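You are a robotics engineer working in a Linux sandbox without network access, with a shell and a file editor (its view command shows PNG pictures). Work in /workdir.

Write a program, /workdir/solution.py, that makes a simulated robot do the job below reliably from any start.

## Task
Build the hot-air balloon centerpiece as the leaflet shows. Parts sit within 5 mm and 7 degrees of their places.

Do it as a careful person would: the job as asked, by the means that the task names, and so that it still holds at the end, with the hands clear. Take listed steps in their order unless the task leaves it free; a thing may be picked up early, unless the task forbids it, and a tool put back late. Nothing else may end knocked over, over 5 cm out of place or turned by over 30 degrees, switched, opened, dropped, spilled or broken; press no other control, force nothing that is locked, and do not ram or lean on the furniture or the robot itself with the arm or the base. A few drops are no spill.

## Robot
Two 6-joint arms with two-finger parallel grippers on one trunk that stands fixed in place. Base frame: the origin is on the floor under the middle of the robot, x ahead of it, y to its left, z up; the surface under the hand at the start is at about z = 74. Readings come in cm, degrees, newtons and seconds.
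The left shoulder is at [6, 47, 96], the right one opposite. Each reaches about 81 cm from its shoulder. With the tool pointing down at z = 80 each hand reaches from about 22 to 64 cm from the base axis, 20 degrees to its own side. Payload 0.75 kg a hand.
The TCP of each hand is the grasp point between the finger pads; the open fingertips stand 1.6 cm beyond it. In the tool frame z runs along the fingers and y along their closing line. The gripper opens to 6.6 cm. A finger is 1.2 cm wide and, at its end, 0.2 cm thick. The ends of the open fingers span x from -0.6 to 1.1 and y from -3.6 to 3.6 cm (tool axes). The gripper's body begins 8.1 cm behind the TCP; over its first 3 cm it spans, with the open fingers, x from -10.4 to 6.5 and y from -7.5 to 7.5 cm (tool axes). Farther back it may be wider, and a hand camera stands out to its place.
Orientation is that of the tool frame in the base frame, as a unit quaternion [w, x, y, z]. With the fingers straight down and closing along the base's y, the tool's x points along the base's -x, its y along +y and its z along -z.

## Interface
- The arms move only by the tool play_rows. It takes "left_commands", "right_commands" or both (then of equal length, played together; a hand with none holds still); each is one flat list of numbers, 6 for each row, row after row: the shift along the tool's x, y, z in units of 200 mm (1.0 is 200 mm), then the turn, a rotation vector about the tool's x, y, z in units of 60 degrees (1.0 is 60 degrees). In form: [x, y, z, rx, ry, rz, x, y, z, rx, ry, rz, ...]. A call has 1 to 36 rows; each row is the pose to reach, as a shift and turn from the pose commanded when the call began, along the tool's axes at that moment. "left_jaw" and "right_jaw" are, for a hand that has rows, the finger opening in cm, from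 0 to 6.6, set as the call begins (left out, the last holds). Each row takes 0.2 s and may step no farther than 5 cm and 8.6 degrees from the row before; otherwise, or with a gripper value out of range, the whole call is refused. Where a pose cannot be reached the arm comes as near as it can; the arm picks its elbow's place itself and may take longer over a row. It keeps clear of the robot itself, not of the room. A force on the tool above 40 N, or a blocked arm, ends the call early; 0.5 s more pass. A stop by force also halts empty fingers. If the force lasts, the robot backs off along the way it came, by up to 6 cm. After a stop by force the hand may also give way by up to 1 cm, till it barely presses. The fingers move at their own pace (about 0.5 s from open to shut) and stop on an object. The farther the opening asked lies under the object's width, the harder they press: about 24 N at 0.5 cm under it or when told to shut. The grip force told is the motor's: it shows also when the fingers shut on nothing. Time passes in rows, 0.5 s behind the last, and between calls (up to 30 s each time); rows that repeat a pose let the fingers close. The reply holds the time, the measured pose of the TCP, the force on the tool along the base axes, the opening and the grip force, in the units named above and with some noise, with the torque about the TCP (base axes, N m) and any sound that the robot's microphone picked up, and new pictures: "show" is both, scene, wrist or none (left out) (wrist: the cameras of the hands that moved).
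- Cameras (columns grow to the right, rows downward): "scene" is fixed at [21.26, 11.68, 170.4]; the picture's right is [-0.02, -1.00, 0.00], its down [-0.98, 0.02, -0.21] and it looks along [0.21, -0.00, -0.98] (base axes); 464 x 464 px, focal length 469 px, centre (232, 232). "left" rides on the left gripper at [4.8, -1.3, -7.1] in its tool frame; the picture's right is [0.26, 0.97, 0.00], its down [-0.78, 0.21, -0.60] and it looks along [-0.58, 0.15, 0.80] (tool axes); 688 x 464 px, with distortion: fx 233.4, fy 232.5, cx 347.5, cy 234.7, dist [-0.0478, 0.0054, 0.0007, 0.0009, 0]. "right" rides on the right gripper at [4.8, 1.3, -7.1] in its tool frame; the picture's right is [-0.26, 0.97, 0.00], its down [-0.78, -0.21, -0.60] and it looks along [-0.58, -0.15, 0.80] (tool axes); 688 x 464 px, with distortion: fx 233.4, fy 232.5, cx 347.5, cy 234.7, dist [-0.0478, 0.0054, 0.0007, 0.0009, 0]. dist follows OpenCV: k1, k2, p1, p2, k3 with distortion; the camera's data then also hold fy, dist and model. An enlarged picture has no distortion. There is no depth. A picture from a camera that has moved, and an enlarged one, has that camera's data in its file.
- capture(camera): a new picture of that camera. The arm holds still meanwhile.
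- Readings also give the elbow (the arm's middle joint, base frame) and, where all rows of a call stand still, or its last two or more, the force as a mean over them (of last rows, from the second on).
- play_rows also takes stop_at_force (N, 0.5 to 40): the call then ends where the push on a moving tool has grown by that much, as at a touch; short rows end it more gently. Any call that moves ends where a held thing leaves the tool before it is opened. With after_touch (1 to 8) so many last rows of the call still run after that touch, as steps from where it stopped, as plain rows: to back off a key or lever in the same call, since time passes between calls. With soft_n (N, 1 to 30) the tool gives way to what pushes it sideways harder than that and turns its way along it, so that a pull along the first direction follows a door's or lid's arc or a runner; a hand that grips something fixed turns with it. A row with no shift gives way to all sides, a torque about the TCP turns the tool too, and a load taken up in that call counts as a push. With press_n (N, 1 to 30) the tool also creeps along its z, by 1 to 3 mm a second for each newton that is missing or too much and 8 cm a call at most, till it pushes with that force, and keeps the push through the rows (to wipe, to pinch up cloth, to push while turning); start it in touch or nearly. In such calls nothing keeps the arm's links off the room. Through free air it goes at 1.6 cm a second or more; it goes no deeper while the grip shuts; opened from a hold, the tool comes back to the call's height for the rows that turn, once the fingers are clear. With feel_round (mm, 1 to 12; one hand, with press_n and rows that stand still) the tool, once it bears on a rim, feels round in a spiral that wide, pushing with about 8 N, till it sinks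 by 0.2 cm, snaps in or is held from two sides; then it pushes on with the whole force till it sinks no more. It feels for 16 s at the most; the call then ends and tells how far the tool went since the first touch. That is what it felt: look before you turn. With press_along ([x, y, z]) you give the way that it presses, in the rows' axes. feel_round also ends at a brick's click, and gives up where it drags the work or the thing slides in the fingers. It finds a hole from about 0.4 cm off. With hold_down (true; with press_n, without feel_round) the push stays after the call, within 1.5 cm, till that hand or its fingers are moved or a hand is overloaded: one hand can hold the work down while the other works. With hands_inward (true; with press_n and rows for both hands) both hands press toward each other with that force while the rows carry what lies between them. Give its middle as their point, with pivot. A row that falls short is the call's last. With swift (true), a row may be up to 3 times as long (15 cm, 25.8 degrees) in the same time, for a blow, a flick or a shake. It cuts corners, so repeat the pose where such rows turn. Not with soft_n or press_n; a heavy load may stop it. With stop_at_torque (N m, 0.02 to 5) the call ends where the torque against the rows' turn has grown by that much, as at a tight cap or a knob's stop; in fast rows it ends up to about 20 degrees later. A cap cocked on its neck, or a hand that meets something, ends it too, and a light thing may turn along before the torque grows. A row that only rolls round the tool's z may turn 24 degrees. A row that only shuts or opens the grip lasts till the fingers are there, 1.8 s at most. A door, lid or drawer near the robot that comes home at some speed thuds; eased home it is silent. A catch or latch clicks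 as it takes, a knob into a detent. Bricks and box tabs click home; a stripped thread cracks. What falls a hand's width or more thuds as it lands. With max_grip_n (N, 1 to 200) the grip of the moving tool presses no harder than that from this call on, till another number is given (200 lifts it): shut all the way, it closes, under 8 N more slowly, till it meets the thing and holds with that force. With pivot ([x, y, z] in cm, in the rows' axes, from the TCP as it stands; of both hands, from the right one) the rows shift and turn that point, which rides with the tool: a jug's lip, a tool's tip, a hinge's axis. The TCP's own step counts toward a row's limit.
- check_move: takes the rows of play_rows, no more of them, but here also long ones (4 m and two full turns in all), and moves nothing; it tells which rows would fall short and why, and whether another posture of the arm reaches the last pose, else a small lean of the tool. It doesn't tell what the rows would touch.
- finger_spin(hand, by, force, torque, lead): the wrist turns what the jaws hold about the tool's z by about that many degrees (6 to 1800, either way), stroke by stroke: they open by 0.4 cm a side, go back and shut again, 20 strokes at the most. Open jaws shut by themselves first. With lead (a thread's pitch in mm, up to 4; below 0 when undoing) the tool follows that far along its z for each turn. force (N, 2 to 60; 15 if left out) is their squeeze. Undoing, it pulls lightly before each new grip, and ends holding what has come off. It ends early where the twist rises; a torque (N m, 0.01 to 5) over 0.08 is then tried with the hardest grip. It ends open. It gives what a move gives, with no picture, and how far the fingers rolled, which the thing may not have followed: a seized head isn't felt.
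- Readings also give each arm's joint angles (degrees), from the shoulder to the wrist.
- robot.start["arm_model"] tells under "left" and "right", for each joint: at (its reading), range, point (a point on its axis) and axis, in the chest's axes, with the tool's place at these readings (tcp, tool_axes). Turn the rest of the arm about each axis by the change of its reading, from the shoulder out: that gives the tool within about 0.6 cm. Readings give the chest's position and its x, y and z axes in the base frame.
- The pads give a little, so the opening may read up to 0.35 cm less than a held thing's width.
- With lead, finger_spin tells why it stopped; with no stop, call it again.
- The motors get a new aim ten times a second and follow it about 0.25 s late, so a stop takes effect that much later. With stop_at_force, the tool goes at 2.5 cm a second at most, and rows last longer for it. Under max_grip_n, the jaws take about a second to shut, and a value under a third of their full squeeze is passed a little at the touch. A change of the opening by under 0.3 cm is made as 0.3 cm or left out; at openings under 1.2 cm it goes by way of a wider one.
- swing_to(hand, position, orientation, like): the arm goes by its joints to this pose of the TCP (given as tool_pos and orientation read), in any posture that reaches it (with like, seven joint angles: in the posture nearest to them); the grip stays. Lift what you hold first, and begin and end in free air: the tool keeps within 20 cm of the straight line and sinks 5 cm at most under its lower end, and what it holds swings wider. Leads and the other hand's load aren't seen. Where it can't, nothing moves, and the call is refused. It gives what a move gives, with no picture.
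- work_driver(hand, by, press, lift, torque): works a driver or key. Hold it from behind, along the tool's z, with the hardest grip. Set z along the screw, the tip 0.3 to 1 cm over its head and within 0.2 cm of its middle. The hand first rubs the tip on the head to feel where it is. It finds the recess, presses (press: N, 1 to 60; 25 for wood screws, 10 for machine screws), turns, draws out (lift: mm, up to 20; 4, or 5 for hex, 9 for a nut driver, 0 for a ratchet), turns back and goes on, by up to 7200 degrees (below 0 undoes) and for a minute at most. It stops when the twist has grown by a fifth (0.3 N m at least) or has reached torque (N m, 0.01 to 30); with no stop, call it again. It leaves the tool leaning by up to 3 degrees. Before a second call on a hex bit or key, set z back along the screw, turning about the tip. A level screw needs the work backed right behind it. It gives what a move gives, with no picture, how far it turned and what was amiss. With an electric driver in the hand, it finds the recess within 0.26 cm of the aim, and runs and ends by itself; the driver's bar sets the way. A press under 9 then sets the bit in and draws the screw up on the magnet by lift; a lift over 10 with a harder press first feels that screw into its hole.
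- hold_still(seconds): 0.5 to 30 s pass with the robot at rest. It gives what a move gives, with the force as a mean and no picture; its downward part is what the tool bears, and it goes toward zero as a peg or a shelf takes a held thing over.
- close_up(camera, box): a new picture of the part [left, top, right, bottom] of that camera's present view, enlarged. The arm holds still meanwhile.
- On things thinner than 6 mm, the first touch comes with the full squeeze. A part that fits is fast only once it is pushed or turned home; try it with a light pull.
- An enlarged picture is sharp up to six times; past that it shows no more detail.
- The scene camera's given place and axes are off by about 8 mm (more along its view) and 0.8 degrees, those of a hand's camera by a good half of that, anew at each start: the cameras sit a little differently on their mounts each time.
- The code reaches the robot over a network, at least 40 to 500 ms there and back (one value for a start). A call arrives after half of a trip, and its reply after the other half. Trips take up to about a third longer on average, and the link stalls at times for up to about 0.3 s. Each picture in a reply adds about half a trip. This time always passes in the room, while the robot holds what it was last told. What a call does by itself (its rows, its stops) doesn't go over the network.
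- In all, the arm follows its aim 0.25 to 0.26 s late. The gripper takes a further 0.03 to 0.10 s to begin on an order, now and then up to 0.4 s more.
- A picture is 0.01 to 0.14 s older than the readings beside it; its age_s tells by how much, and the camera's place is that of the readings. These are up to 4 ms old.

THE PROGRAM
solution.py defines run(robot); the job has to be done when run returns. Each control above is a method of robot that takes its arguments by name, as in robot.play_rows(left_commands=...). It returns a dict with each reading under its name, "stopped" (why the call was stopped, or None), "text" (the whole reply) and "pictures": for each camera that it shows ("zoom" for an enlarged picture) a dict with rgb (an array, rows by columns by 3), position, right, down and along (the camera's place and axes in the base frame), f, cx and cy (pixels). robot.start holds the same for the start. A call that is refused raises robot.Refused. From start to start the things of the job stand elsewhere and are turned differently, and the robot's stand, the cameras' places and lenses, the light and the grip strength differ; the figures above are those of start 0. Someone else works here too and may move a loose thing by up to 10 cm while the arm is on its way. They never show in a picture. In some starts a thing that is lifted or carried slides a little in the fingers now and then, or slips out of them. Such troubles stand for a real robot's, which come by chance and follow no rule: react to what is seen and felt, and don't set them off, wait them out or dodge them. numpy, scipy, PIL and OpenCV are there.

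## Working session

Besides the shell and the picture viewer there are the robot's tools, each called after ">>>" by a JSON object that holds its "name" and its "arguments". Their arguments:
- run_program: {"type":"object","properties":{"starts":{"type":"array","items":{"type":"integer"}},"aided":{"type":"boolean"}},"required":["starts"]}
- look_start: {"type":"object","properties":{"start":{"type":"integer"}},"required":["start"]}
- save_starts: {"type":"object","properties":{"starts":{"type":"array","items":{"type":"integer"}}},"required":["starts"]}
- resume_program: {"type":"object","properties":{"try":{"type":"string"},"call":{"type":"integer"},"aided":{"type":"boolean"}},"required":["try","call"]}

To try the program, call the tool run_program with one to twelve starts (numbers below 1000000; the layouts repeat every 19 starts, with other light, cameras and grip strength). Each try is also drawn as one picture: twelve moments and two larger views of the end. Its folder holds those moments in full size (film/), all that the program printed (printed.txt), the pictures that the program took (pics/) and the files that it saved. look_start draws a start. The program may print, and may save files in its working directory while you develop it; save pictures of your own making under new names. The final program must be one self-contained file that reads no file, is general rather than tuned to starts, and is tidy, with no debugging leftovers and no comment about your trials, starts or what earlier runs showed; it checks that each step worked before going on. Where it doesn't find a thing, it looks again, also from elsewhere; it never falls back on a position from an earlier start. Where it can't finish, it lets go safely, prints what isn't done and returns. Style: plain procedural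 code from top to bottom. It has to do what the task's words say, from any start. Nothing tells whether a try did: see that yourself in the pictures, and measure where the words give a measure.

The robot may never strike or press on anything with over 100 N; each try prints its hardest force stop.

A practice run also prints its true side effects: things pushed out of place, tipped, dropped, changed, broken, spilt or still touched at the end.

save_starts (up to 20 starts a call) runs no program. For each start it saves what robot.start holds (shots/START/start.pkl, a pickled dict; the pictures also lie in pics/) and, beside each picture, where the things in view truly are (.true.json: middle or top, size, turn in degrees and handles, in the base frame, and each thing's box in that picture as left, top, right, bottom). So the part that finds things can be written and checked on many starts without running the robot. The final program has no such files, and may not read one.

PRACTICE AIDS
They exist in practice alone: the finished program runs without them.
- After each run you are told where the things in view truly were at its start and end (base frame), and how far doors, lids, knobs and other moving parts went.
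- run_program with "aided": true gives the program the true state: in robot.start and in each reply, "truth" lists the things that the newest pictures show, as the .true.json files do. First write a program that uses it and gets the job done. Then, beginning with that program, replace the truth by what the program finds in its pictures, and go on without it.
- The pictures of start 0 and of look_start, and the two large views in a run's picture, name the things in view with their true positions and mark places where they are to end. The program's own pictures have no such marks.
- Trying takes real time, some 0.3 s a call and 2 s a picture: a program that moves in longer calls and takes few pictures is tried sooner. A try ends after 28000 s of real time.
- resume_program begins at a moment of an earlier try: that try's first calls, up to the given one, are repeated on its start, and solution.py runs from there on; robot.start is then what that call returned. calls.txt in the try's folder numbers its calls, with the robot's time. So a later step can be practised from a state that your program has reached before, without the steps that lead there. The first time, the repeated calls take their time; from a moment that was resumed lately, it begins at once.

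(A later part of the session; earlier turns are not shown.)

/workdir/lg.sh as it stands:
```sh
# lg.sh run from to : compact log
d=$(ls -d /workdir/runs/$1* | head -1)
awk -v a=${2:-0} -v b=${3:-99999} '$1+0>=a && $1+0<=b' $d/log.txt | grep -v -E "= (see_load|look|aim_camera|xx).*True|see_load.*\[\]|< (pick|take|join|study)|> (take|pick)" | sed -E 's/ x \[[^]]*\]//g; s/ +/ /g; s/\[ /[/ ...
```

View /workdir/runs/024_start0/film.png

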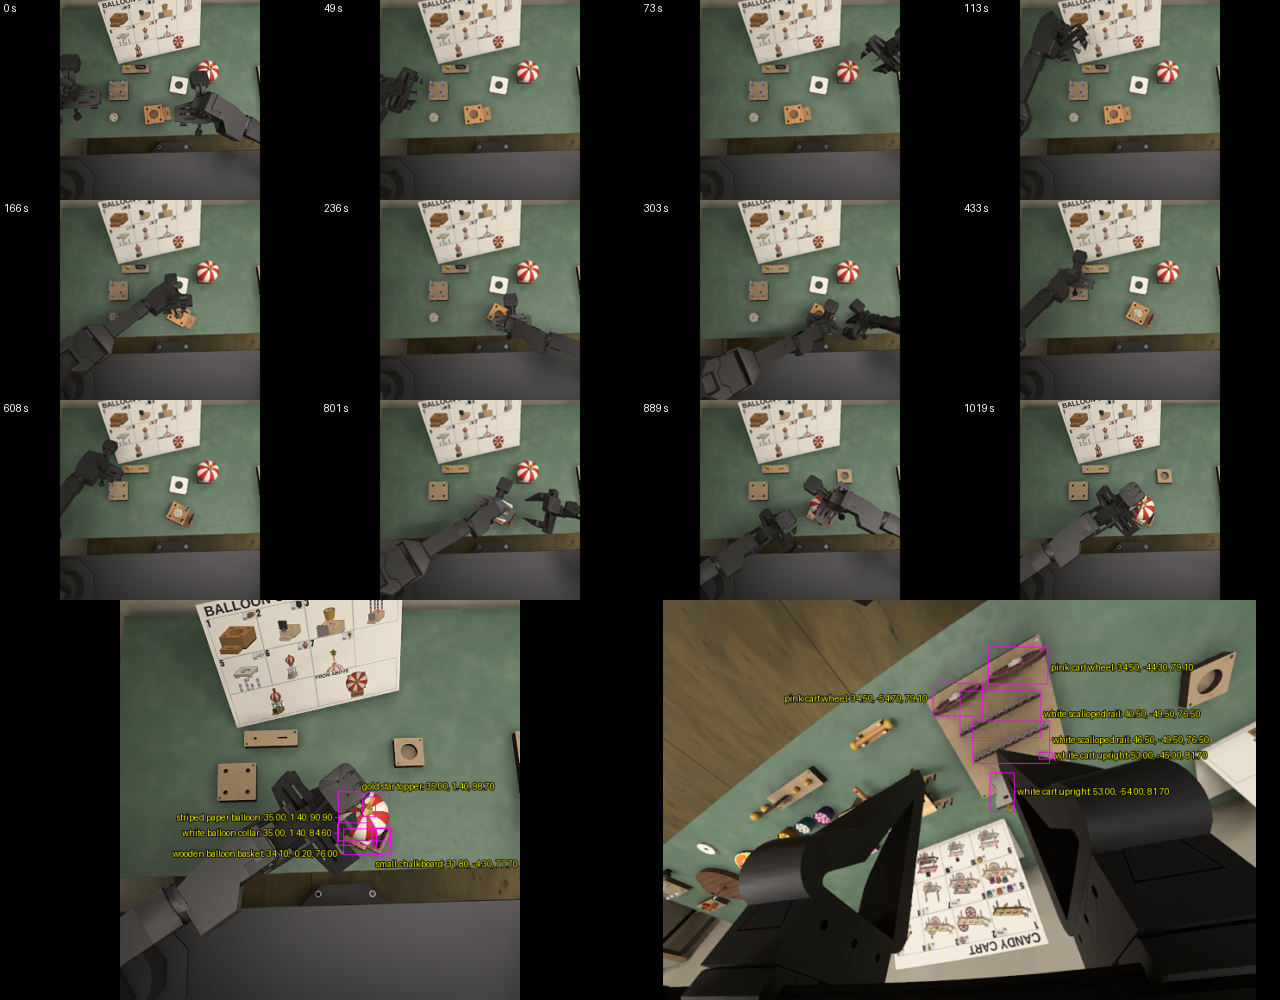

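```bash
cd /workdir; sh lg.sh 024 230 420 | cut -c1-190
```

```text
230 = travel left [-11.6 -9.52 96.55 4.46 95.99 0.27] -> True at [34.91 52.21 108.26] F [-1.4, -0.6, -0.4] gap 2.59 
230 = plan_carry straw 3 [[0 <[38.73 3.56 75.04] y-27 t1>]] -> [left <[0.3 0. 9.1] y0 t180> <[38.73 3.56 75.04] y-47 t1>] 
231 = travel left [17.6 28.05 84.88 4.46 70.09 -2.12] -> True at [49. 31.75 87.57] F [2.8, -1.1, 0.7] gap 2.59 
232 fit [69] straw 3 0.91 0.73 err [-0.2 0.69 -0.07] tilt 0.4/0
234 = settle left <[49.19 32.24 86.23] y-163 t180> True at [49.27 32.15 86.22] F [-1.9, 0.7, -0.4] gap 2.59 
235 = settle left <[49.19 32.22 83.63] y-163 t180> True at [49.22 32.17 83.63] F [-0.9, 0.2, -0.4] gap 2.59 
236 fit [70] straw 3 0.88 0.74 err [-0.2 0.68 -0.07] tilt 0.4/0
237 = set_jaw left 0 20 -> None at [49.19 32.21 83.67] F [-1.9, 0.4, -1.1] gap 0.9 
238 along <[49.19 32.21 87.47] y152 t180> miss [0.07 -0.02 -0.1 0. 0.06 0.07] at [49.27 32.19 87.37] F [1.5, -0.4, -0.6] gap 0.9 
238 > insert left basket <[2.8 2.8 1.] y-20 t0> 3.00
239 = travel left [46.57 28.8 82.22 14.8 56.72 -5.9] -> True at [38.3 5.94 89.19] F [1.3, -1.2, -0.8] gap 0.9 
239 > enter left basket <[2.8 2.8 4.] y-20 t0> [-0.87 0.5 0.] None
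240 fit [71] straw 3 0.86 0.83 err [0.06 0.69 -0.08] tilt 17.3/17 | basket 0.93 0.57 err [0.04 0.69 0.03] yaw 0.6 tilt 0.4/0
243 = settle left <[38.22 5.61 87.62] y-108 t162> [0.27 -0.03 9.18] 0.15 3 -> True at [38.24 5.55 87.59] F [-0.4, 0.6, 0.0] gap 0.9 
244 fit [72] straw 3 0.91 0.83 err [0.08 0.7 -0.03] tilt 18.1/18 | basket 0.91 0.68 err [0.09 0.8 -0.01] yaw 0.6 tilt 0.5/0
246 = settle left <[38.3 5.67 87.3] y-108 t162> [0.27 -0.05 9.13] 0.07 8 -> True at [38.31 5.65 87.21] F [0.7, 0.2, -0.9] gap 0.9 
248 along <[38.85 3.25 86.36] y-79 t180> miss [-0.06 -0.05 0.12 0.29 0.13 0.07] at [38.79 3.2 86.48] F [-6.4, 8.6, -1.6] gap 0.9 
249 fit [73] straw 3 0.92 0.68 err [-0.01 0.78 -0.04] tilt 0.5/1 | basket 1.00 0.47 err [0.02 0.72 0.] yaw 0.6 tilt 0.6/0
249 < enter -> True 
250 along <[38.9 3.09 85.76] y-125 t178> miss [-0.06 -0.08 -0.06 0.13 0.24 -0.] at [38.85 3.01 85.7] F [-3.0, 3.2, -0.1] gap 0.9 
251 along <[38.87 3.07 85.01] y-125 t178> miss [0.06 -0.14 0.1 -0.35 -0.24 -0.06] at [38.93 2.93 85.11] F [-1.7, 1.2, 0.1] gap 0.9 
252 along <[38.95 3. 84.41] y-125 t178> miss [-0. -0.06 -0.13 -0.1 0.21 -0.13] at [38.95 2.94 84.28] F [-2.1, 1.4, -0.8] gap 0.9 
254 = set_jaw left 2.60 -> None at [38.94 2.91 84.29] F [-1.9, 1.8, 0.1] gap 2.59 
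255 = let_go left -> None at [38.98 2.74 88.87] F [2.3, -4.6, -0.4] gap 2.59 
255 < insert -> True 
256 = travel left [48.64 11.81 115.9 14.35 14.52 -13.12] -> True at [35.81 9.58 90.9] F [2.2, -1.7, 0.2] gap 2.59 
257 fit [74] straw 3 0.94 0.68 err [0.06 0.86 -0.06] tilt 0.2/0 | basket 0.81 0.51 err [0.1 0.89 -0.03] yaw 0.5 tilt 0.5/0
257 fit [74] straw 3 0.96 0.68 err [0.08 0.82 -0.06] tilt 0.4/0 | basket 0.81 0.51 err [0.1 0.89 -0.03] yaw 0.5 tilt 0.5/0
257 = inspect left straw 3 basket <[2.8 2.8 1.] y0 t0> -> [0.08 -0.11 -0.07 -0.52 -0.06 0.08] 
257 SAVED s5 call 257
257 > join straw 4 basket <[-2.8 2.8 1.] y0 t0> 3.00
258 = travel left [-11.6 -9.52 96.55 4.46 95.99 0.27] -> True at [34.73 52.4 108.14] F [-2.3, -0.6, -2.1] gap 2.59 
258 = plan_carry straw 4 [[0 <[33.77 6.11 75.] y-28 t0>]] -> [left <[-0.3 -0. 9.1] y0 t180> <[33.77 6.11 75.] y132 t0>] 
259 = travel left [19.9 19.67 98.76 4.46 64.59 0.18] -> True at [43.9 31.99 87.39] F [0.2, -1.0, -0.6] gap 2.59 
260 fit [75] straw 4 0.91 0.74 err [-0.2 0.65 -0.06] tilt 0.4/0
263 = settle left <[43.98 32.19 86.24] y-162 t180> True at [43.96 31.98 86.17] F [0.2, 0.0, -0.8] gap 2.59 
266 = settle left <[43.98 32.18 83.64] y-162 t180> True at [43.92 32.19 83.72] F [-2.7, 1.1, 0.3] gap 2.59 
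267 fit [76] straw 4 0.88 0.74 err [-0.2 0.69 -0.06] tilt 0.4/0
268 = set_jaw left 0 20 -> None at [44.02 32.17 83.71] F [-1.9, -0.3, -0.6] gap 0.9 
269 along <[44.02 32.17 87.51] y-132 t180> miss [0.14 -0.05 -0.02 -0.07 -0.35 0.1] at [44.16 32.12 87.49] F [1.4, 1.1, 0.3] gap 0.9 
269 > insert left basket <[-2.8 2.8 1.] y160 t0> 3.00
270 = travel left [60.91 22.09 93.61 -11.95 55.34 21.74] -> True at [31.26 6.82 88.8] F [0.3, -0.4, -0.5] gap 0.9 
270 > enter left basket <[-2.8 2.8 4.] y160 t0> [0.87 0.5 0.] None
271 fit [77] straw 4 0.98 0.85 err [0.04 0.7 0.02] tilt 18.2/18 | basket 0.98 0.41 err [0.02 0.74 0.02] yaw 0.3 tilt 0.5/0
273 = settle left <[31.46 6.49 87.77] y15 t162> [0.35 -0.11 9.32] 0.15 3 -> True at [31.36 6.41 87.61] F [-0.5, -0.7, -1.3] gap 0.9 
274 fit [78] straw 4 0.98 0.85 err [0.02 0.67 0.04] tilt 18.2/18 | basket 0.90 0.44 err [0.01 0.73 0.01] yaw 0.3 tilt 0.6/0
280 = settle left <[31.48 6.45 87.51] y16 t162> [0.35 -0.11 9.3] 0.07 8 -> True at [31.53 6.43 87.44] F [1.0, -2.3, 0.2] gap 0.9 
282 along <[33.91 5.69 86.56] y151 t179> miss [-0.05 -0.05 -0.04 0.21 0.2 -0.2] at [33.86 5.64 86.52] F [-1.1, 0.1, 0.3] gap 0.9 
283 fit [79] straw 4 0.94 0.69 err [0.01 0.67 -0.02] tilt 0.6/0 | basket 0.89 0.31 err [0.07 0.74 0.] yaw 0.4 tilt 0.6/0
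283 < enter -> True 
284 along <[34.03 5.66 85.87] y-138 t179> miss [-0. -0.03 -0.1 0.02 0.07 0.03] at [34.03 5.64 85.77] F [-1.4, 0.0, -0.5] gap 0.9 
285 along <[34.02 5.67 85.07] y-138 t179> miss [0.09 -0.14 0.15 -0.05 -0.18 -0.1] at [34.11 5.53 85.22] F [0.3, 0.1, 0.7] gap 0.9 
286 along <[34.09 5.61 84.52] y-138 t179> miss [0.08 -0.2 0.65 -0.49 -0.14 -0.01] at [34.17 5.41 85.17] F [-1.5, 1.2, 3.3] gap 0.9 
287 along <[34.11 5.52 84.47] y-138 t179> miss [0.04 -0.11 0.62 -0.3 -0.37 -0.17] at [34.15 5.4 85.09] F [-3.7, 5.3, 1.5] gap 0.9 
288 along <[34.12 5.53 84.38] y-138 t179> miss [0.06 -0.15 0.65 -0.41 -0.22 -0.01] at [34.18 5.38 85.03] F [-3.8, 5.0, 2.4] gap 0.9 
289 along <[34.12 5.51 84.33] y-138 t179> miss [0.1 -0.09 0.62 -0.23 -0.31 -0.09] at [34.22 5.42 84.95] F [-2.2, 0.4, 2.6] gap 0.9 
290 along <[34.15 5.54 84.25] y-138 t179> miss [0.11 -0.12 0.64 -0.43 -0.23 -0.01] at [34.27 5.42 84.89] F [-1.7, 2.7, 2.6] gap 0.9 
292 = set_jaw left 2.60 -> None at [34.31 5.47 84.93] F [-1.0, 0.4, -1.5] gap 2.59 
293 = let_go left -> None at [34.22 5.33 89.68] F [2.0, -1.3, -0.4] gap 2.59 
293 < insert -> True 
294 = travel left [50.74 4.13 126.96 20.9 11.32 -20.15] -> True at [31.33 12.28 91.04] F [2.0, 0.3, 0.2] gap 2.59 
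295 fit [80] straw 4 0.93 0.68 err [0.06 0.87 -0.09] tilt 0.7/0 | basket 0.81 0.53 err [0.07 0.93 -0.03] yaw 0.5 tilt 0.6/0
295 fit [80] straw 4 0.59 0.71 err [0.12 0.79 0.39] tilt 1.2/0 | basket 0.81 0.53 err [0.07 0.93 -0.03] yaw 0.5 tilt 0.6/0
295 = inspect left straw 4 basket <[-2.8 2.8 1.] y0 t0> -> [0.04 -0.04 -0.12 0.1 0.17 0.87] 
295 SAVED s6 call 295
295 > join collar basket <[0. 0. 9.7] y0 t0> 0.90
296 = travel left [-11.6 -9.52 96.55 4.46 95.99 0.27] -> True at [34.83 52.35 108.11] F [-2.7, -1.3, -2.9] gap 2.59 
296 = plan_carry collar [[0 <[35.03 2.29 83.69] y-28 t1>]] -> [left <[-0.11 2.97 2.17] y0 t165> <[35.03 2.29 83.69] y-28 t1>] 
297 = travel left [46.46 56.37 49.01 -5.44 65.8 38.68] -> True at [47.99 3.87 79.45] F [-1.3, 0.6, 1.1] gap 3.97 
298 fit [81] collar 0.99 0.78 err [-0.03 0.74 0.05] yaw 0.6 tilt 0.2/0
301 = settle left <[48.58 4.01 78.73] y-11 t165> True at [48.55 3.99 78.56] F [-1.2, 2.2, -0.8] gap 3.97 
302 = settle left <[49.25 3.87 76.22] y-11 t165> True at [49.31 3.88 76.3] F [-4.3, 4.9, 0.7] gap 3.97 
303 fit [82] collar 1.00 0.69 err [-0.03 0.74 0.03] yaw 0.6 tilt 0.3/0
304 = set_jaw left 0 25 -> None at [49.34 3.85 76.35] F [-4.7, 3.0, 0.7] gap 2.05 
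305 along <[49.34 3.85 80.15] y-11 t165> miss [0.01 -0.15 -0.54 -0.15 0.19 0.01] at [49.36 3.7 79.62] F [4.5, -4.2, -2.7] gap 2.05 
305 > insert left basket <[-0. 0. 9.7] y0 t0> 0.90
306 = travel left [54.71 29.87 79.61 -4.2 60.7 29.62] -> True at [36.38 4.75 89.56] F [2.2, -2.7, -0.1] gap 2.05 
307 = travel right [46.26 5.13 121.63 81.23 20. -96.95] -> True at [33.59 -7.13 95.52] F [-0.5, -1.1, -0.5] gap 6.59 
307 > enter left basket <[-0. 0. 10.6] y0 t0> [1. 0. 0.] right
309 fit [83, 84] collar 0.85 0.89 err [0. 0.68 -0.04] yaw 0.4 tilt 0.6/0 | basket 0.79 0.27 err [0.02 0.68 0.] yaw 0.6 tilt 0.6/0
312 = settle left <[36.4 4.66 87.53] y-20 t165> [0.62 -3.03 2.18] 0.15 3 -> True at [36.37 4.62 87.56] F [-3.0, 3.2, -2.0] gap 2.05 
314 fit [85, 86] collar 0.87 0.89 err [-0.03 0.68 -0.06] yaw 0.7 tilt 0.5/1 | basket 0.79 0.32 err [-0.01 0.68 -0.04] yaw 0.6 tilt 0.6/0
319 = settle left <[36.38 4.66 87.25] y-20 t165> [0.62 -3.03 2.18] 0.07 8 -> True at [36.39 4.71 87.25] F [0.4, 0.5, -1.1] gap 2.05 
320 along <[36.38 4.67 86.2] y-20 t165> miss [-0.09 -0.03 0.06 -0.02 0.18 -0.01] at [36.29 4.64 86.26] F [-1.6, 1.2, -1.5] gap 2.05 
322 fit [87, 88] collar 0.88 0.89 err [0.03 0.72 0.04] yaw 0.6 tilt 0.5/1 | basket 0.78 0.31 err [0.02 0.7 -0.04] yaw 0.6 tilt 0.5/0
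322 < enter -> True 
323 along <[36.39 4.69 85.83] y-21 t165> miss [0. -0.13 0.13 -0.41 -0.09 0.08] at [36.39 4.57 85.96] F [1.0, -0.9, 1.3] gap 2.05 
325 = set_jaw left 4.00 -> None at [36.47 4.53 86.03] F [2.5, -3.0, -0.1] gap 3.94 
326 = let_go left -> None at [35.38 4.99 90.82] F [0.4, -0.7, -0.7] gap 3.94 
326 < insert -> True [5.4s]
327 = travel right [-13.29 -14.28 101.82 -0.35 89.96 0.68] -> True at [34.93 -53.03 107.7] F [-0.6, 0.0, -0.7] gap 6.59 
328 = travel left [54.89 7.31 112.76 -3.57 22.2 9.49] -> True at [32.7 7.22 95.13] F [1.6, 0.2, -0.3] gap 3.94 
329 fit [89] collar 0.96 1.00 err [0.02 0.82 -0.03] yaw 0.9 tilt 0.4/0 | basket 0.64 0.18 err [0.09 0.84 -0.03] yaw 0.6 tilt 0.5/0
329 fit [89] collar 0.96 1.00 err [0.03 0.82 -0.03] yaw 0.9 tilt 0.4/0 | basket 0.64 0.18 err [0.09 0.84 -0.04] yaw 0.6 tilt 0.5/0
329 = inspect left collar basket <[0. 0. 9.7] y0 t0> -> [-0.03 0.02 -0.01 -0.32 -0.34 0.32] 
329 SAVED s7 call 329
329 > join balloon collar <[0. 0. 0.5] y0 t0> 1.30
330 = travel left [-11.6 -9.52 96.55 4.46 95.99 0.27] -> True at [34.97 52.34 108.28] F [0.0, -0.5, 0.0] gap 3.94 
330 = plan_carry balloon [[0 <[35.03 2.22 84.17] y-28 t0>]] -> [right <[0.1 0.04 13.42] y-160 t165> <[35.03 2.22 84.17] y-148 t0>] 
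331 = travel right [35.27 35.08 66.02 3.87 61.95 -14.54] -> True at [52.04 -11.82 91.74] F [-2.8, -1.0, -1.8] gap 4.19 
332 fit [90] balloon 0.99 1.00 err [0.15 0.84 -0.04] yaw 0.4 tilt 0.0/0
334 = settle right <[52.65 -12.26 90.6] y51 t165> True at [52.66 -12.36 90.49] F [-1.8, -0.2, -0.9] gap 4.19 
338 = settle right <[53.08 -11.74 88.09] y51 t165> True at [53.04 -12.02 87.87] F [-0.5, 0.3, -0.7] gap 4.19 
339 fit [91] balloon 0.99 0.95 err [0.17 0.85 -0.1] yaw 0.4 tilt 0.0/0
340 = set_jaw right 0 6 -> None at [53.06 -11.98 87.92] F [-1.6, -0.8, 0.2] gap 1.89 
341 along <[53.06 -11.98 91.72] y50 t165> miss [-0.02 -0.06 -0.32 -0.32 0.3 -0.02] at [53.04 -12.04 91.4] F [0.3, -1.0, -1.4] gap 1.79 
341 > insert right collar <[-0. 0. 0.5] y-120 t0> 1.30
342 = travel right [60.94 30.96 55.26 -3.19 76.49 11.47] -> True at [34.91 1.84 101.39] F [1.4, 2.4, -0.1] gap 1.76 
343 = travel left [50.94 -7.77 127.83 15.25 21.37 -15.18] -> True at [28.96 14.07 96.07] F [1.5, -1.8, -1.0] gap 3.94 
343 > enter right collar <[-0. 0. 1.8] y-120 t0> [1. 0. 0.] left
345 fit [92, 93] balloon 0.94 0.77 err [0.08 0.74 -0.05] yaw 0.9 tilt 2.6/2 | collar 0.94 0.94 err [0.05 0.76 0.02] yaw 0.8 tilt 0.3/0
348 = settle right <[34.95 1.99 99.37] y51 t167> [2.81 0.06 12.95] 0.15 3 -> True at [35.02 1.94 99.34] F [2.3, 0.6, -1.3] gap 1.76 
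350 fit [94, 95] balloon 0.89 0.78 err [0.07 0.76 -0.06] yaw 0.4 tilt 0.6/0 | collar 0.66 0.73 err [0.02 0.94 0.1] yaw 0.9 tilt 0.6/0
353 = settle right <[34.87 2.04 99.48] y53 t167> [2.73 0.04 13.] 0.15 3 -> True at [34.96 2.17 99.49] F [4.1, 4.6, 1.7] gap 1.76 
355 fit [96, 97] balloon 0.91 0.77 err [0.08 0.73 0.03] yaw 0.4 tilt 0.6/0 | collar 0.70 0.71 err [0.04 0.75 0.06] yaw 0.8 tilt 0.4/0
357 = settle right <[34.94 1.93 99.16] y53 t167> [2.81 0.03 12.95] 0.07 8 -> True at [34.94 1.93 99.16] F [0.9, 0.3, 0.0] gap 1.76 
358 along <[34.94 1.93 98.11] y53 t167> miss [0.07 -0.03 0.11 -0.1 -0.17 0.12] at [35.01 1.9 98.22] F [2.1, 3.7, 1.0] gap 1.76 
360 fit [98, 99] balloon 0.91 0.77 err [0.08 0.74 -0.02] yaw 0.7 tilt 0.4/0 | collar 0.80 0.63 err [0.1 0.8 0.12] yaw 0.1 tilt 0.4/0
360 < enter -> True [3.1s]
361 along <[35.05 1.96 97.54] y51 t167> miss [-0.11 -0.05 0.13 0.02 0.12 -0.05] at [34.94 1.9 97.67] F [-0.7, -1.0, -0.8] gap 1.76 
363 = set_jaw right 4.20 -> None at [34.96 1.93 97.71] F [2.2, 3.5, 0.1] gap 4.16 
364 = let_go right -> None at [34.45 1.14 102.56] F [-2.4, -3.9, -2.8] gap 4.16 
364 < insert -> True [4.0s]
365 = travel left [-11.6 -9.52 96.55 4.46 95.99 0.27] -> True at [34.8 52.53 108.18] F [-2.6, -0.1, -1.8] gap 3.94 
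366 = travel right [58.62 0.82 105.74 -1.32 29.96 3.08] -> True at [32.07 -5.17 103.] F [-0.1, 0.7, 0.3] gap 4.16 
367 fit [100] balloon 0.93 1.00 err [0.06 0.66 0.08] yaw 0.6 tilt 0.8/0 | collar 0.52 0.28 err [0.19 0.74 0.08] yaw -0.2 tilt 0.4/0
367 fit [100] balloon 0.95 1.00 err [0.05 0.65 0.09] yaw 0.6 tilt 0.9/0 | collar 0.52 0.28 err [0.19 0.74 0.08] yaw -0.2 tilt 0.4/0
368 = travel right [45.2 22.42 69.08 26.8 70.19 -60.68] -> True at [37.68 -3.1 103.44] F [-3.7, -3.5, -2.2] gap 4.16 
369 fit [101] balloon 0.91 1.00 err [0.06 0.71 -0.04] yaw 0.7 tilt 0.1/0 | collar 0.62 0.38 err [0.32 0.62 0.09] yaw -0.1 tilt 0.2/0
369 fit [101] balloon 0.94 1.00 err [0.06 0.68 0.01] yaw 0.8 tilt 0.5/0 | collar 0.62 0.38 err [0.32 0.62 0.09] yaw -0.1 tilt 0.3/0
369 = inspect right balloon collar <[0. 0. 0.5] y-0 t0> -> [-0.21 0.1 0.02 0.16 0.49 0.25] 
369 SAVED s8 call 369
369 > join star balloon <[0. 0. 11.6] y0 t0> 1.60
370 = travel right [-13.29 -14.28 101.82 -0.35 89.96 0.68] -> True at [35.05 -53.23 108.01] F [0.3, -0.4, 0.7] gap 4.16 
370 = plan_carry star [[0 <[35.09 2.05 95.91] y-28 t1>]] -> [left <[-0.11 0. 4.92] y0 t165> <[35.09 2.05 95.91] y-28 t1>] 
371 = travel left [15.31 47.95 58.77 19.77 72.51 -79.06] -> True at [57.6 26.37 83.09] F [2.6, -0.6, -0.4] gap 2.34 
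372 fit [102] star 0.68 0.88 err [-0.03 0.84 -0.01] yaw 0.4 tilt 0.0/0
372 fit [102] star 0.67 0.88 err [-0.04 0.88 0.01] yaw 0.5 tilt 0.0/0
372 fit [102] star 0.68 0.88 err [-0.03 0.87 0.01] yaw 0.5 tilt 0.0/0
372 fit [102] star 0.67 0.88 err [-0.04 0.89 0.01] yaw 0.6 tilt 0.1/0
375 = settle left <[57.46 26.42 82.03] y-89 t165> True at [57.34 26.48 81.49] F [6.9, -2.8, -0.2] gap 2.34 
379 = settle left <[57.47 25.75 79.52] y-89 t165> True at [57.5 25.79 79.5] F [2.4, -0.8, 1.0] gap 2.34 
380 fit [103] star 0.60 0.88 err [-0.15 0.81 -0.] yaw 0.6 tilt 0.1/0
380 fit [103] star 0.60 0.88 err [-0.15 0.81 0.] yaw 0.6 tilt 0.1/0
380 fit [103] star 0.60 0.88 err [-0.15 0.81 0.] yaw 0.6 tilt 0.1/0
380 fit [103] star 0.60 0.88 err [-0.15 0.81 0.] yaw 0.6 tilt 0.1/0
380 = look left star 0.50 -> False 
381 > locate star
382 = travel left [19.69 38.73 62.4 4.83 70.9 -3.06] -> True at [57.52 27.1 89.68] F [5.8, -2.0, 0.5] gap 2.34 
383 fit [104] star 0.82 1.00 err [-0.17 0.76 0.02] yaw 0.7 tilt 0.1/0
383 < locate -> None 
384 = travel left [-11.6 -9.52 96.55 4.46 95.99 0.27] -> True at [34.66 52.72 108.08] F [0.5, 0.5, 0.1] gap 2.34 
384 = plan_carry star [[0 <[35.09 2.05 95.91] y-28 t1>]] -> [left <[-0.11 0. 4.92] y0 t165> <[35.09 2.05 95.91] y-28 t1>] 
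385 = travel left [15.17 47.62 59.4 19.94 72.21 -79.24] -> True at [57.5 26.68 83.28] F [2.4, 0.1, 0.4] gap 2.34 
386 fit [105] star 0.66 0.88 err [-0.12 0.79 0.03] yaw 0.6 tilt 0.2/0
386 fit [105] star 0.57 0.88 err [-0.14 0.99 0.02] yaw 1.6 tilt 0.1/0
386 fit [105] star 0.63 0.88 err [-0.12 0.85 0.03] yaw 0.8 tilt 0.1/0
386 fit [105] star 0.63 0.88 err [-0.13 0.87 0.03] yaw 0.9 tilt 0.1/0
388 = settle left <[57.38 26.39 82.06] y-90 t165> True at [57.45 26.37 82.04] F [3.8, -0.2, 0.0] gap 2.34 
389 = settle left <[57.38 25.71 79.55] y-90 t165> True at [57.4 25.7 79.55] F [2.5, -1.5, -0.7] gap 2.34 
390 fit [106] star 0.62 0.88 err [-0.15 0.81 0.01] yaw 0.7 tilt 0.2/0
390 fit [106] star 0.62 0.88 err [-0.15 0.81 0.02] yaw 0.7 tilt 0.2/0
390 fit [106] star 0.62 0.88 err [-0.15 0.81 0.02] yaw 0.7 tilt 0.2/0
390 fit [106] star 0.62 0.88 err [-0.15 0.81 0.02] yaw 0.7 tilt 0.2/0
391 = set_jaw left 0 20 -> None at [57.37 25.72 79.54] F [2.9, -0.6, -0.2] gap 0.61 
392 along <[57.37 25.72 83.34] y-90 t165> miss [-0.28 0.1 -0.47 0.28 0.63 0.13] at [57.09 25.83 82.87] F [0.4, -0.5, -1.7] gap 0.61 
392 > insert left balloon <[0. 0. 11.6] y120 t0> 1.60
393 = travel left [57.52 31.53 46.64 -2.81 92.44 27.99] -> True at [34.88 1.93 104.38] F [-0.9, 1.6, -0.7] gap 0.61 
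394 = travel right [47.96 1.11 120.52 97.27 16.66 -11.85] -> True at [34.52 -5.53 100.97] F [2.2, 1.9, -1.2] gap 4.16 
394 > enter left balloon <[0. 0. 13.2] y120 t0> [1. 0. 0.] right
396 fit [107, 108] star 0.34 0.83 err [-0.11 0.75 0.56] yaw 0.9 tilt 1.2/1 | balloon 0.98 1.00 err [-0.15 0.72 0.03] yaw 0.6 tilt 0.1/0
396 fit [107, 108] star 0.62 0.86 err [-0.09 0.77 0.05] yaw 0.8 tilt 1.5/1 | balloon 0.98 1.00 err [-0.15 0.71 0.02] yaw 0.6 tilt 0.0/0
398 = settle left <[34.81 2.28 103.74] y-35 t166> [1.3 -0.06 5.48] 0.15 3 -> True at [34.91 2.27 103.63] F [4.0, -4.5, 2.7] gap 0.61 
400 fit [109, 110] star 0.70 0.85 err [-0.1 0.71 0.12] yaw 0.5 tilt 0.2/0 | balloon 0.99 0.98 err [-0.13 0.69 0.02] yaw 0.6 tilt 0.1/0
402 = settle left <[34.84 2.27 103.47] y-36 t166> [1.29 -0.06 5.45] 0.07 8 -> True at [34.85 2.33 103.48] F [4.1, -7.0, 2.6] gap 0.61 
403 along <[34.84 2.27 102.42] y-36 t166> miss [0.07 0.02 0.35 -0.37 -0.32 0.14] at [34.91 2.28 102.77] F [2.7, -4.8, 1.7] gap 0.61 
405 fit [111, 112] star 0.65 0.79 err [-0.12 0.71 0.05] yaw 0.3 tilt 0.7/1 | balloon 0.96 0.98 err [-0.12 0.78 0.01] yaw 0.6 tilt 0.0/0
405 < enter -> True [4.8s]
406 along <[34.98 2.24 102.04] y-36 t166> miss [-0.01 0.08 0.06 -0.04 -0.11 0.05] at [34.97 2.32 102.1] F [1.6, -2.8, 1.5] gap 0.61 
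407 along <[34.98 2.28 101.4] y-36 t166> miss [-0.03 0.04 -0.05 -0.06 0.02 0.1] at [34.95 2.32 101.35] F [2.9, -4.4, 1.0] gap 0.61 
409 = set_jaw left 2.40 -> None at [35.05 2.33 101.41] F [3.6, -5.4, 2.1] gap 2.43 
410 = let_go left -> None at [34.18 3.02 106.] F [-2.2, 3.4, -4.3] gap 2.43 
410 < insert -> True [6.0s]
411 = travel right [-13.29 -14.28 101.82 -0.35 89.96 0.68] -> True at [34.65 -53.14 107.73] F [-2.6, 1.4, -0.6] gap 4.16 
412 = travel left [52.83 1.15 94.25 6.44 46.67 -4.16] -> True at [33.25 6.96 108.31] F [1.4, -2.2, -0.1] gap 2.43 
413 fit [113] star 0.69 0.78 err [-0.03 0.78 -0.01] yaw 0.3 tilt 0.6/0 | balloon 0.98 0.69 err [-0.07 0.87 0.02] yaw 0.6 tilt 0.4/0
413 fit [113] star 0.69 0.78 err [-0.01 0.75 -0.04] yaw 0.4 tilt 0.6/0 | balloon 0.98 0.69 err [-0.07 0.87 0.02] yaw 0.6 tilt 0.4/0
413 = inspect left star balloon <[0. 0. 11.6] y120 t0> -> [0.11 -0.11 -0.03 -0.17 -0.21 -0.04] 
413 SAVED s9 call 413
```

```bash
cd /workdir; cat src/10_base.py src/20_arm.py src/30_move.py src/35_room.py
```

```text
import cv2
import numpy as np
from scipy.spatial.transform import Rotation

TABLE = 74.0
UP = np.array([0.0, 0.0, 1.0])
SIDES = ("left", "right")


# ---------------------------------------------------------------- poses

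def rotation(vector):
    """The rotation matrix of a rotation vector in degrees."""
    return cv2.Rodrigues(np.radians(np.array(vector, float)))[0]


def pose(place=(0, 0, 0), turn=(0, 0, 0)):
    T = np.eye(4)
    T[:3, :3] = rotation(turn)
    T[:3, 3] = place
    return T


def inv(T):
    return np.linalg.inv(T)


def apply(T, points):
    return np.asarray(points, float) @ T[:3, :3].T + T[:3, 3]


def nudged(T, step):
    """T shifted by step[:3] and turned about its own origin by step[3:], in base axes."""
    N = T.copy()
    N[:3, 3] += step[:3]
    if len(step) > 3:
        N[:3, :3] = rotation(step[3:6]) @ T[:3, :3]
    return N


def step_to(A, B):
    """The step for which nudged(A, step) is B."""
    R = B[:3, :3] @ A[:3, :3].T
    axis = np.array([R[2, 1] - R[1, 2], R[0, 2] - R[2, 0], R[1, 0] - R[0, 1]]) / 2
    sine, cosine = norm(axis), (np.trace(R) - 1) / 2
    if sine < 1e-6 and cosine < 0:
        turn = cv2.Rodrigues(R)[0].ravel()
    else:
        turn = axis * np.arctan2(sine, cosine) / max(sine, 1e-12)
    return np.r_[B[:3, 3] - A[:3, 3], np.degrees(turn)]


def norm(v):
    return np.linalg.norm(v, axis=-1)


def unit(v):
    return v / (norm(v)[..., None] + 1e-12)


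def wrap(angle, period=360.0):
    return (angle + period / 2) % period - period / 2


def yaw_of(T):
    return np.degrees(np.arctan2(T[1, 0] - T[0, 1], T[0, 0] + T[1, 1]))


def tilt_of(T):
    return np.degrees(np.arccos(np.clip(T[2, 2], -1, 1)))


def levelled(T):
    return pose(T[:3, 3], (0, 0, yaw_of(T)))


def lifted(T, height):
    return nudged(T, height * UP)


def slopes(function, x, steps):
    """The value of a function at x and its Jacobian by forward differences."""
    value = function(x)
    columns = [(function(x + h * e) - value) / h for h, e in zip(steps, np.eye(len(x)))]
    return value, np.array(columns).T


# ---------------------------------------------------------------- arm geometry

JOINTS = [0, 1, 3, 4, 5, 6]
WRIST_TO_TOOL = np.array([[0.0, 0, 1], [0, 1, 0], [-1, 0, 0]])


def about(axis, angle):
    c, s = np.cos(angle), np.sin(angle)
    if axis == "x":
        return np.array([[1, 0, 0], [0, c, -s], [0, s, c]])
    if axis == "y":
        return np.array([[c, 0, s], [0, 1, 0], [-s, 0, c]])
    return np.array([[c, -s, 0], [s, c, 0], [0, 0, 1]])


def make_arm(start, side):
    model = start["arm_model"][side]
    shoulder, elbow, wrist = (np.array(model["point"][i]) for i in (1, 3, 5))
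    mirror = model["axis"][0][2]
    at = np.array(model["at"])[JOINTS]
    outward = about("z", np.radians(mirror * at[0]))[:, 0]
    upper = elbow - shoulder
    return {
        "side": side,
        "shoulder": shoulder + start["chest position"],
        "links": (norm(upper), norm(wrist - elbow), norm(np.array(model["tcp"]) - wrist)),
        "bend": np.arctan2(upper @ outward, upper[2]) - np.radians(at[1]),
        "signs": np.array([mirror, 1, 1, mirror, 1, mirror]),
        "limits": np.array(model["range"])[JOINTS],
        "errors": np.zeros(15),
        "sag": np.zeros(6),
        "band": np.array([0.27, 0.7, 0.4, 0.15, 0.15, 0.3]),
        "doubt": np.tile(np.diag([0.3, 0.02]), (6, 1, 1)),
        "load": None,
    }


def forward(arm, q):
    """The pose of the TCP that the motors report at the joint angles q."""
    a = np.radians(q * arm["signs"])
    upper, fore, hand = arm["links"]
    R = about("z", a[0])
    place = arm["shoulder"] + R @ about("y", a[1] + arm["bend"])[:, 2] * upper
    R = R @ about("y", a[1] + a[2] - np.pi / 2)
    place = place + R[:, 0] * fore
    R = R @ about("x", a[3]) @ about("y", a[4]) @ about("x", a[5])
    T = np.eye(4)
    T[:3, :3] = R @ WRIST_TO_TOOL
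    T[:3, 3] = place + R[:, 0] * hand
    return T


def backward(arm, T):
    """The joint angles for a reported pose; out of reach, the arm is stretched toward it."""
    upper, fore, hand = arm["links"]
    wrist = T[:3, 3] - hand * T[:3, 2] - arm["shoulder"]
    span = np.clip(norm(wrist), 5.0, upper + fore - 0.07)
    slope = np.arctan2(norm(wrist[:2]), wrist[2])
    first = slope - np.arccos(min(1, (upper ** 2 + span ** 2 - fore ** 2) / (2 * upper * span)))
    second = slope + np.arccos(min(1, (fore ** 2 + span ** 2 - upper ** 2) / (2 * fore * span)))
    waist = np.arctan2(wrist[1], wrist[0])
    M = (about("z", waist) @ about("y", second - np.pi / 2)).T @ T[:3, :3] @ WRIST_TO_TOOL.T
    a = [waist, first - arm["bend"], second - first + arm["bend"], np.arctan2(M[1, 0], -M[2, 0]),
         np.arccos(np.clip(M[0, 0], -1, 1)), np.arctan2(M[0, 1], M[0, 2])]
    return np.degrees(a) * arm["signs"]


def true_tool(arm, q, errors=None):
    """Where the TCP truly is. The errors are six joint offsets, a base shift and the camera's mount."""
    errors = arm["errors"] if errors is None else errors
    return nudged(forward(arm, q + errors[:6]), errors[6:9])


def camera_on_tool(arm, errors=None):
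    errors = arm["errors"] if errors is None else errors
    return pose(errors[9:12], errors[12:15]) @ arm["camera"]


def tool(arm):
    return true_tool(arm, arm["q"])


def joints_for(arm, T):
    return backward(arm, nudged(T, -arm["errors"][6:9])) - arm["errors"][:6]


def ease(arm, q):
    """How many degrees a posture keeps from the joint limits and from a stretched elbow or wrist."""
    low, high = arm["limits"].T
    return min((q - low).min() - 2, (high - q).min() - 2, q[2] - 24, q[4] - 8, 130 - abs(q[3]))


# ---------------------------------------------------------------- moving against the joints' friction

def take_readings(arm, reply):
    """Refines the coarsely rounded joint angles with the finely read place of the TCP."""
    q = np.array(reply[arm["side"] + "_joint angles"])[JOINTS]
    place, J = slopes(lambda x: forward(arm, x)[:3, 3], q, [0.01] * 6)
    miss = reply[arm["side"] + "_tool_pos"] - place
    arm["q"] = q + J.T @ np.linalg.solve(J @ J.T + 0.02 * np.eye(3), miss)
    arm["gap"] = reply[arm["side"] + "_finger_gap"]


def note_reply(job, reply):
    job["reply"] = reply
    for arm in job["arms"].values():
        take_readings(arm, reply)


def start_afresh(job, arm):
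    """Commands the pose that the arm is in, after rows that it could not follow."""
    side = arm["side"]
    place, turn, angles = (job["reply"][side + key] for key in ("_tool_pos", "_orientation", "_joint angles"))
    arm["command"] = pose(place, Rotation.from_quat(np.roll(turn, -1)).as_rotvec(degrees=True))
    arm["doubt"][:, 0, 0] += 0.3
    if not job["reply"]["stopped"]:
        try:
            note_reply(job, job["robot"].swing_to(hand=side, position=place, orientation=turn, like=angles))
        except job["robot"].Refused:
            pass


def play(job, arm, aims, **options):
    """Plays joint aims as rows, in as many calls as it takes. Tells why it was stopped, if it was."""
    side, poses = arm["side"], []
    last = backward(arm, arm["command"])
    for aim in np.clip(aims, arm["limits"][:, 0] + (1, 1, 19, 1, 1, 1), arm["limits"][:, 1] - 1):
        step = step_to(forward(arm, last), forward(arm, aim))
        count = int(max(norm(step[:3]) / 3.6, norm(step[3:]) / 7.0)) + 1
        poses += [forward(arm, last + (aim - last) * (k + 1) / count) for k in range(count)]
        last = aim
    while poses:
        rows, origin = [], inv(arm["command"])
        while poses and len(rows) < 36 and (not rows or norm(rows[-1][3:]) < 2.5):
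            arm["command"] = poses.pop(0)
            rows.append(step_to(np.eye(4), origin @ arm["command"]) / [20, 20, 20, 60, 60, 60])
        options[side + "_commands"] = np.ravel(rows).tolist()
        reply = job["robot"].play_rows(**options)
        options.pop(side + "_jaw", None)
        note_reply(job, reply)
        if reply["stopped"] or "out of reach" in reply["text"]:
            start_afresh(job, arm)
            return reply["stopped"] or "out of reach"
    return None


def learn_friction(arm, aim, way, travel):
    """Updates each joint's sag and dead band from where it came to rest."""
    for j in range(6):
        P = arm["doubt"][j] + np.diag([2e-3, 2e-5]) * (1 + abs(travel[j]))
        miss = arm["q"][j] - (aim[j] + arm["sag"][j] - way[j] * arm["band"][j])
        if travel[j] * way[j] > 0.08 or miss * way[j] < 0:
            H = np.array([1.0, -way[j]])
            gain = P @ H / (H @ P @ H + 0.012 + 0.002 * abs(travel[j]))
            arm["sag"][j] += gain[0] * miss
            arm["band"][j] = np.clip(arm["band"][j] + gain[1] * miss, 0.05, 1.3)
            P = P - np.outer(gain, H @ P)
        arm["doubt"][j] = P


def follow(job, arm, path, free=True, **options):
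    """Goes through joint angles, leading each joint by its dead band, and ends slack inside it."""
    before = arm["q"]
    reached, way, aims = before, np.zeros(6), []
    for q in path:
        moving = np.abs(q - reached) > 0.02
        way = np.where(moving, np.sign(q - reached), way)
        reached = np.where(moving, q, reached)
        aims.append(q - arm["sag"] + way * arm["band"])
    aim = aims[-1]
    stopped = play(job, arm, aims + [aim, aim, path[-1] - arm["sag"]], **options)
    if free and not stopped:
        learn_friction(arm, aim, way, (arm["q"] - before) * (np.sign(path[-1] - before) == way))
    return stopped


# ---------------------------------------------------------------- keeping clear
# The arms are covered with balls (x, y, z, radius). A thing is covered with upright blocks
# (middle, half sizes, corner radius) in its own frame.

FINGER_BALLS = np.array([(0.3 + way * x, y, z, r) for way in (1, -1) for x, y, z, r in [
    (0.28, 0.15, 1.3, 0.28), (0.45, 0.33, 0.7, 0.38), (0.65, 0.55, -0.1, 0.52), (0.85, 0.85, -1.2, 0.75),
    (1.15, 1.25, -2.7, 1.05), (1.55, 1.7, -4.8, 1.45), (1.5, 1.8, -7.0, 1.6)]])
BODY_BALLS = np.array([(x, y, -9.8, 2.1) for x in (-1.3, 1.3) for y in (-6, -3, 0, 3, 6)] + [
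    (4.9, -1.2, -8.0, 1.7), (4.9, 1.2, -8.0, 1.7), (-4.5, 0, -11, 2.9), (-8, -1.2, -11, 2.9), (-8, 1.2, -11, 2.9),
    (-6, 0, -14.5, 3.0), (-10, 0, -13.5, 3.3), (0, 0, -13.5, 4.0), (0, 0, -17, 4.0), (0, 0, -20.5, 4.0)])


def hand_balls(gap):
    finger = FINGER_BALLS + (0, gap / 2, 0, 0)
    return np.vstack([finger, finger * (1, -1, 1, 1), BODY_BALLS])


def thing_balls(thing):
    a = np.arange(12) * np.pi / 6 + np.pi / 4
    outward = np.c_[np.cos(a), np.sin(a)]
    return np.array([(*(block[:2] + np.sign(way) * (block[3:5] - block[6]) + way * block[6]), z, 0.2)
                     for block in thing["blocks"] for way in outward
                     for z in block[2] + block[5] * np.linspace(-1, 1, int(block[5]) + 2)])


def moved_balls(T, balls):
    return np.c_[apply(T, balls[:, :3]), balls[:, 3]]


def arm_balls(arm, q, gap, load=None):
    T, a = true_tool(arm, q), np.radians(q * arm["signs"])
    wrist = apply(T, (0, 0, -arm["links"][2]))
    elbow = arm["shoulder"] + about("z", a[0]) @ about("y", a[1] + arm["bend"])[:, 2] * arm["links"][0]
    links = np.vstack([np.linspace(wrist, elbow, 7)[1:], np.linspace(elbow, arm["shoulder"], 5)[1:-1]])
    own = hand_balls(gap) if load is None else np.vstack([hand_balls(gap), load])
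    return np.vstack([moved_balls(T, own), np.c_[links, [4.5, 3.5, 3.5, 4.5, 6, 6, 5.5, 5.5, 5.5]]])


def distances(things, points):
    """How far points lie from the nearest of these things; below zero is inside."""
    least = np.full(points.shape[:-1], 99.0)
    for thing in things:
        blocks = thing["blocks"]
        out = np.abs(apply(inv(thing["pose"]), points)[..., None, :] - blocks[:, :3]) - blocks[:, 3:6]
        flat = out[..., :2] + blocks[:, 6:]
        out = np.stack([norm(np.maximum(flat, 0)) + np.minimum(flat.max(-1), 0) - blocks[:, 6], out[..., 2]], -1)
        least = np.minimum(least, (norm(np.maximum(out, 0)) + np.minimum(out.max(-1), 0)).min(-1))
    return least


def known(job):
    return [thing for thing in job["things"].values() if thing["pose"] is not None]


def standing(job, *but):
    """The things that no hand holds."""
    skip = [arm["load"] for arm in job["arms"].values()] + list(but)
    return [thing for thing in known(job) if not any(thing is other for other in skip)]


def other_arm(job, arm):
    return job["arms"][SIDES[arm["side"] == SIDES[0]]]


def load_balls(arm):
    return moved_balls(arm["grip"], thing_balls(arm["load"])) if arm["load"] else None


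def room(job, arm, postures, gap=None, but=(), laden=True):
    """For each posture, how far the arm and its load keep from everything else."""
    load = load_balls(arm) if laden else None
    balls = np.array([arm_balls(arm, q, arm["gap"] if gap is None else gap, load) for q in postures])
    least = (distances(standing(job, *but) + job["room"], balls[..., :3]) - balls[..., 3]).min(1)
    other = other_arm(job, arm)
    theirs = arm_balls(other, other["q"], other["gap"], load_balls(other))
    apart = norm(balls[:, :, None, :3] - theirs[:, :3]) - balls[:, :, None, 3] - theirs[:, 3]
    return np.minimum(least, apart.min((1, 2)) - 1.5)


def in_sight(eye, points, balls, things):
    """Which of the points the eye sees past these balls and things."""
    rays, length = unit(points - eye), norm(points - eye)
    balls = balls[norm(balls[:, :3] - eye) > balls[:, 3] + 0.3]
    along = np.clip(rays @ (balls[:, :3] - eye).T, 0, length[:, None] - 0.3)
    free = (norm(eye + rays[:, None] * along[..., None] - balls[:, :3]) > balls[:, 3]).all(1)
    back = np.minimum(np.cumsum(np.linspace(0.3, 0.8, 36)), length[:, None])
    return free & (distances(things, points[:, None] - rays[:, None] * back[..., None]) > -0.03).all(1)


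def all_balls(job):
    return np.vstack([arm_balls(arm, arm["q"], arm["gap"]) for arm in job["arms"].values()])


def in_steps(corners, size):
    """A way through joint space in steps of at most this many degrees, easing in and out of each leg."""
    path = []
    for a, b in zip(corners, corners[1:]):
        count = int(np.abs((b - a) * (1, 1, 1, 0.6, 0.6, 0.4)).max() / size * 1.3) + 1
        along = np.arange(1, count + 1) / count
        path += [a + (b - a) * s for s in along - np.sin(2 * np.pi * along) / (8 * np.pi)]
    return path


def travel(job, arm, goal, **options):
    """Goes to a posture by the simplest way that keeps clear. Tells whether it got there."""
    start, gap = arm["q"], max(arm["gap"], options.get(arm["side"] + "_jaw", 0))
    ends = room(job, arm, [start, goal], gap)
    heights = (0, 3, 6, 10, 15, 21)
    far = norm((forward(arm, goal) - forward(arm, start))[:2, 3]) > 4
    rise, fall = (far * max(0, TABLE + 5.5 - arm_balls(arm, q, gap, load_balls(arm))[:, 2].min()) for q in (start, goal))
    ways = sorted(((up, down, back) for up in heights for down in heights for back in (0, 10, 20)),
                  key=lambda way: way[0] + way[1] + 1.5 * way[2])
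    best = (-9.0, None)
    for up, down, back in ways:
        corners = [start, joints_for(arm, lifted(tool(arm), rise + up)),
                   joints_for(arm, lifted(true_tool(arm, goal), fall + down)), goal]
        if back:
            T = true_tool(arm, (corners[1] + corners[2]) / 2)
            corners.insert(2, joints_for(arm, nudged(T, back * unit((arm["shoulder"] - T[:3, 3]) * (1, 1, 0)))))
        if min(ease(arm, q) for q in corners[1:-1]) < min(0, ease(arm, start) - 0.1):
            continue
        corners = [start] + [b for a, b in zip(corners, corners[1:-1]) if np.abs(b - a).max() > 0.1] + [goal]
        path = in_steps(corners, 2.0)
        places = np.array([forward(arm, q)[:3, 3] for q in path])
        wanted = np.min([ends[0] + 0.3 * norm(places - forward(arm, start)[:3, 3]) - 0.2, 2.0 + 0 * places[:, 0],
                         ends[1] + 0.3 * norm(places - places[-1]) - 0.2], 0)
        best = max(best, ((room(job, arm, path, gap) - wanted).min(), corners), key=lambda each: each[0])
        if best[0] >= 0:
            break
    if best[0] < -0.7:
        return False
    return not follow(job, arm, in_steps(best[1], 2.5 if arm["load"] else 4.0), **options)


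def bearing(arm, place):
    return np.degrees(np.arctan2(place[1] - arm["shoulder"][1], place[0] - arm["shoulder"][0]))


def pointing(place, heading, slant=0.0, roll=0.0):
    """A frame whose z points down, slanted toward a heading, and whose x points away from that heading."""
    T = pose(place)
    T[:3, :3] = about("z", np.radians(heading)) @ about("y", np.radians(180 - slant)) @ about("z", np.radians(roll))
    return T


def aim_camera(job, arm, points, heading, slant, distance, roll=0.0, but=()):
    """Brings a hand's camera to where it sees some points well, as near the asked viewpoint as can be."""
    middle, camera = (points.min(0) + points.max(0)) / 2, camera_on_tool(arm)
    options = sorted((abs(turn) / 30 + abs(lean) / 12 + (far - 1) * 4 + abs(spin) / 60 + aside / 60, turn, lean, far, spin, aside)
                     for turn in (0, 15, -15, 30, -30, 50, -50, 75, -75) for lean in (0, 10, -10, 22, 36)
                     for far in (1, 1.25, 1.6) for spin in (0, 30, -30, 60, -60, 90, -90, 180) for aside in (9, 20, 33))
    other, rated = other_arm(job, arm), []
    theirs = arm_balls(other, other["q"], other["gap"])
    for cost, turn, lean, far, spin, aside in options:
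        if len(rated) > 3 and cost > min(rated, key=lambda each: each[0])[0]:
            break
        T = pointing(middle, heading + turn, slant + lean, roll + spin) @ pose((0, 0, -distance * far), (0, aside, 0))
        T = T @ pose(-camera[:3, 3])
        q = joints_for(arm, T)
        if ease(arm, q) < 3 or room(job, arm, [q])[0] < 2.0:
            continue
        local = apply(inv(T @ camera), points)
        framed = (np.abs(local[:, :2]) < local[:, 2:] * (1.2, 0.85)).all(1)
        seen = in_sight((T @ camera)[:3, 3], points, np.vstack([theirs, arm_balls(arm, q, arm["gap"])]), standing(job, *but))
        rated.append((cost + 10 * (1 - np.mean(framed & seen)), q))
    return any(travel(job, arm, q) for _, q in sorted(rated, key=lambda each: each[0])[:4])
```

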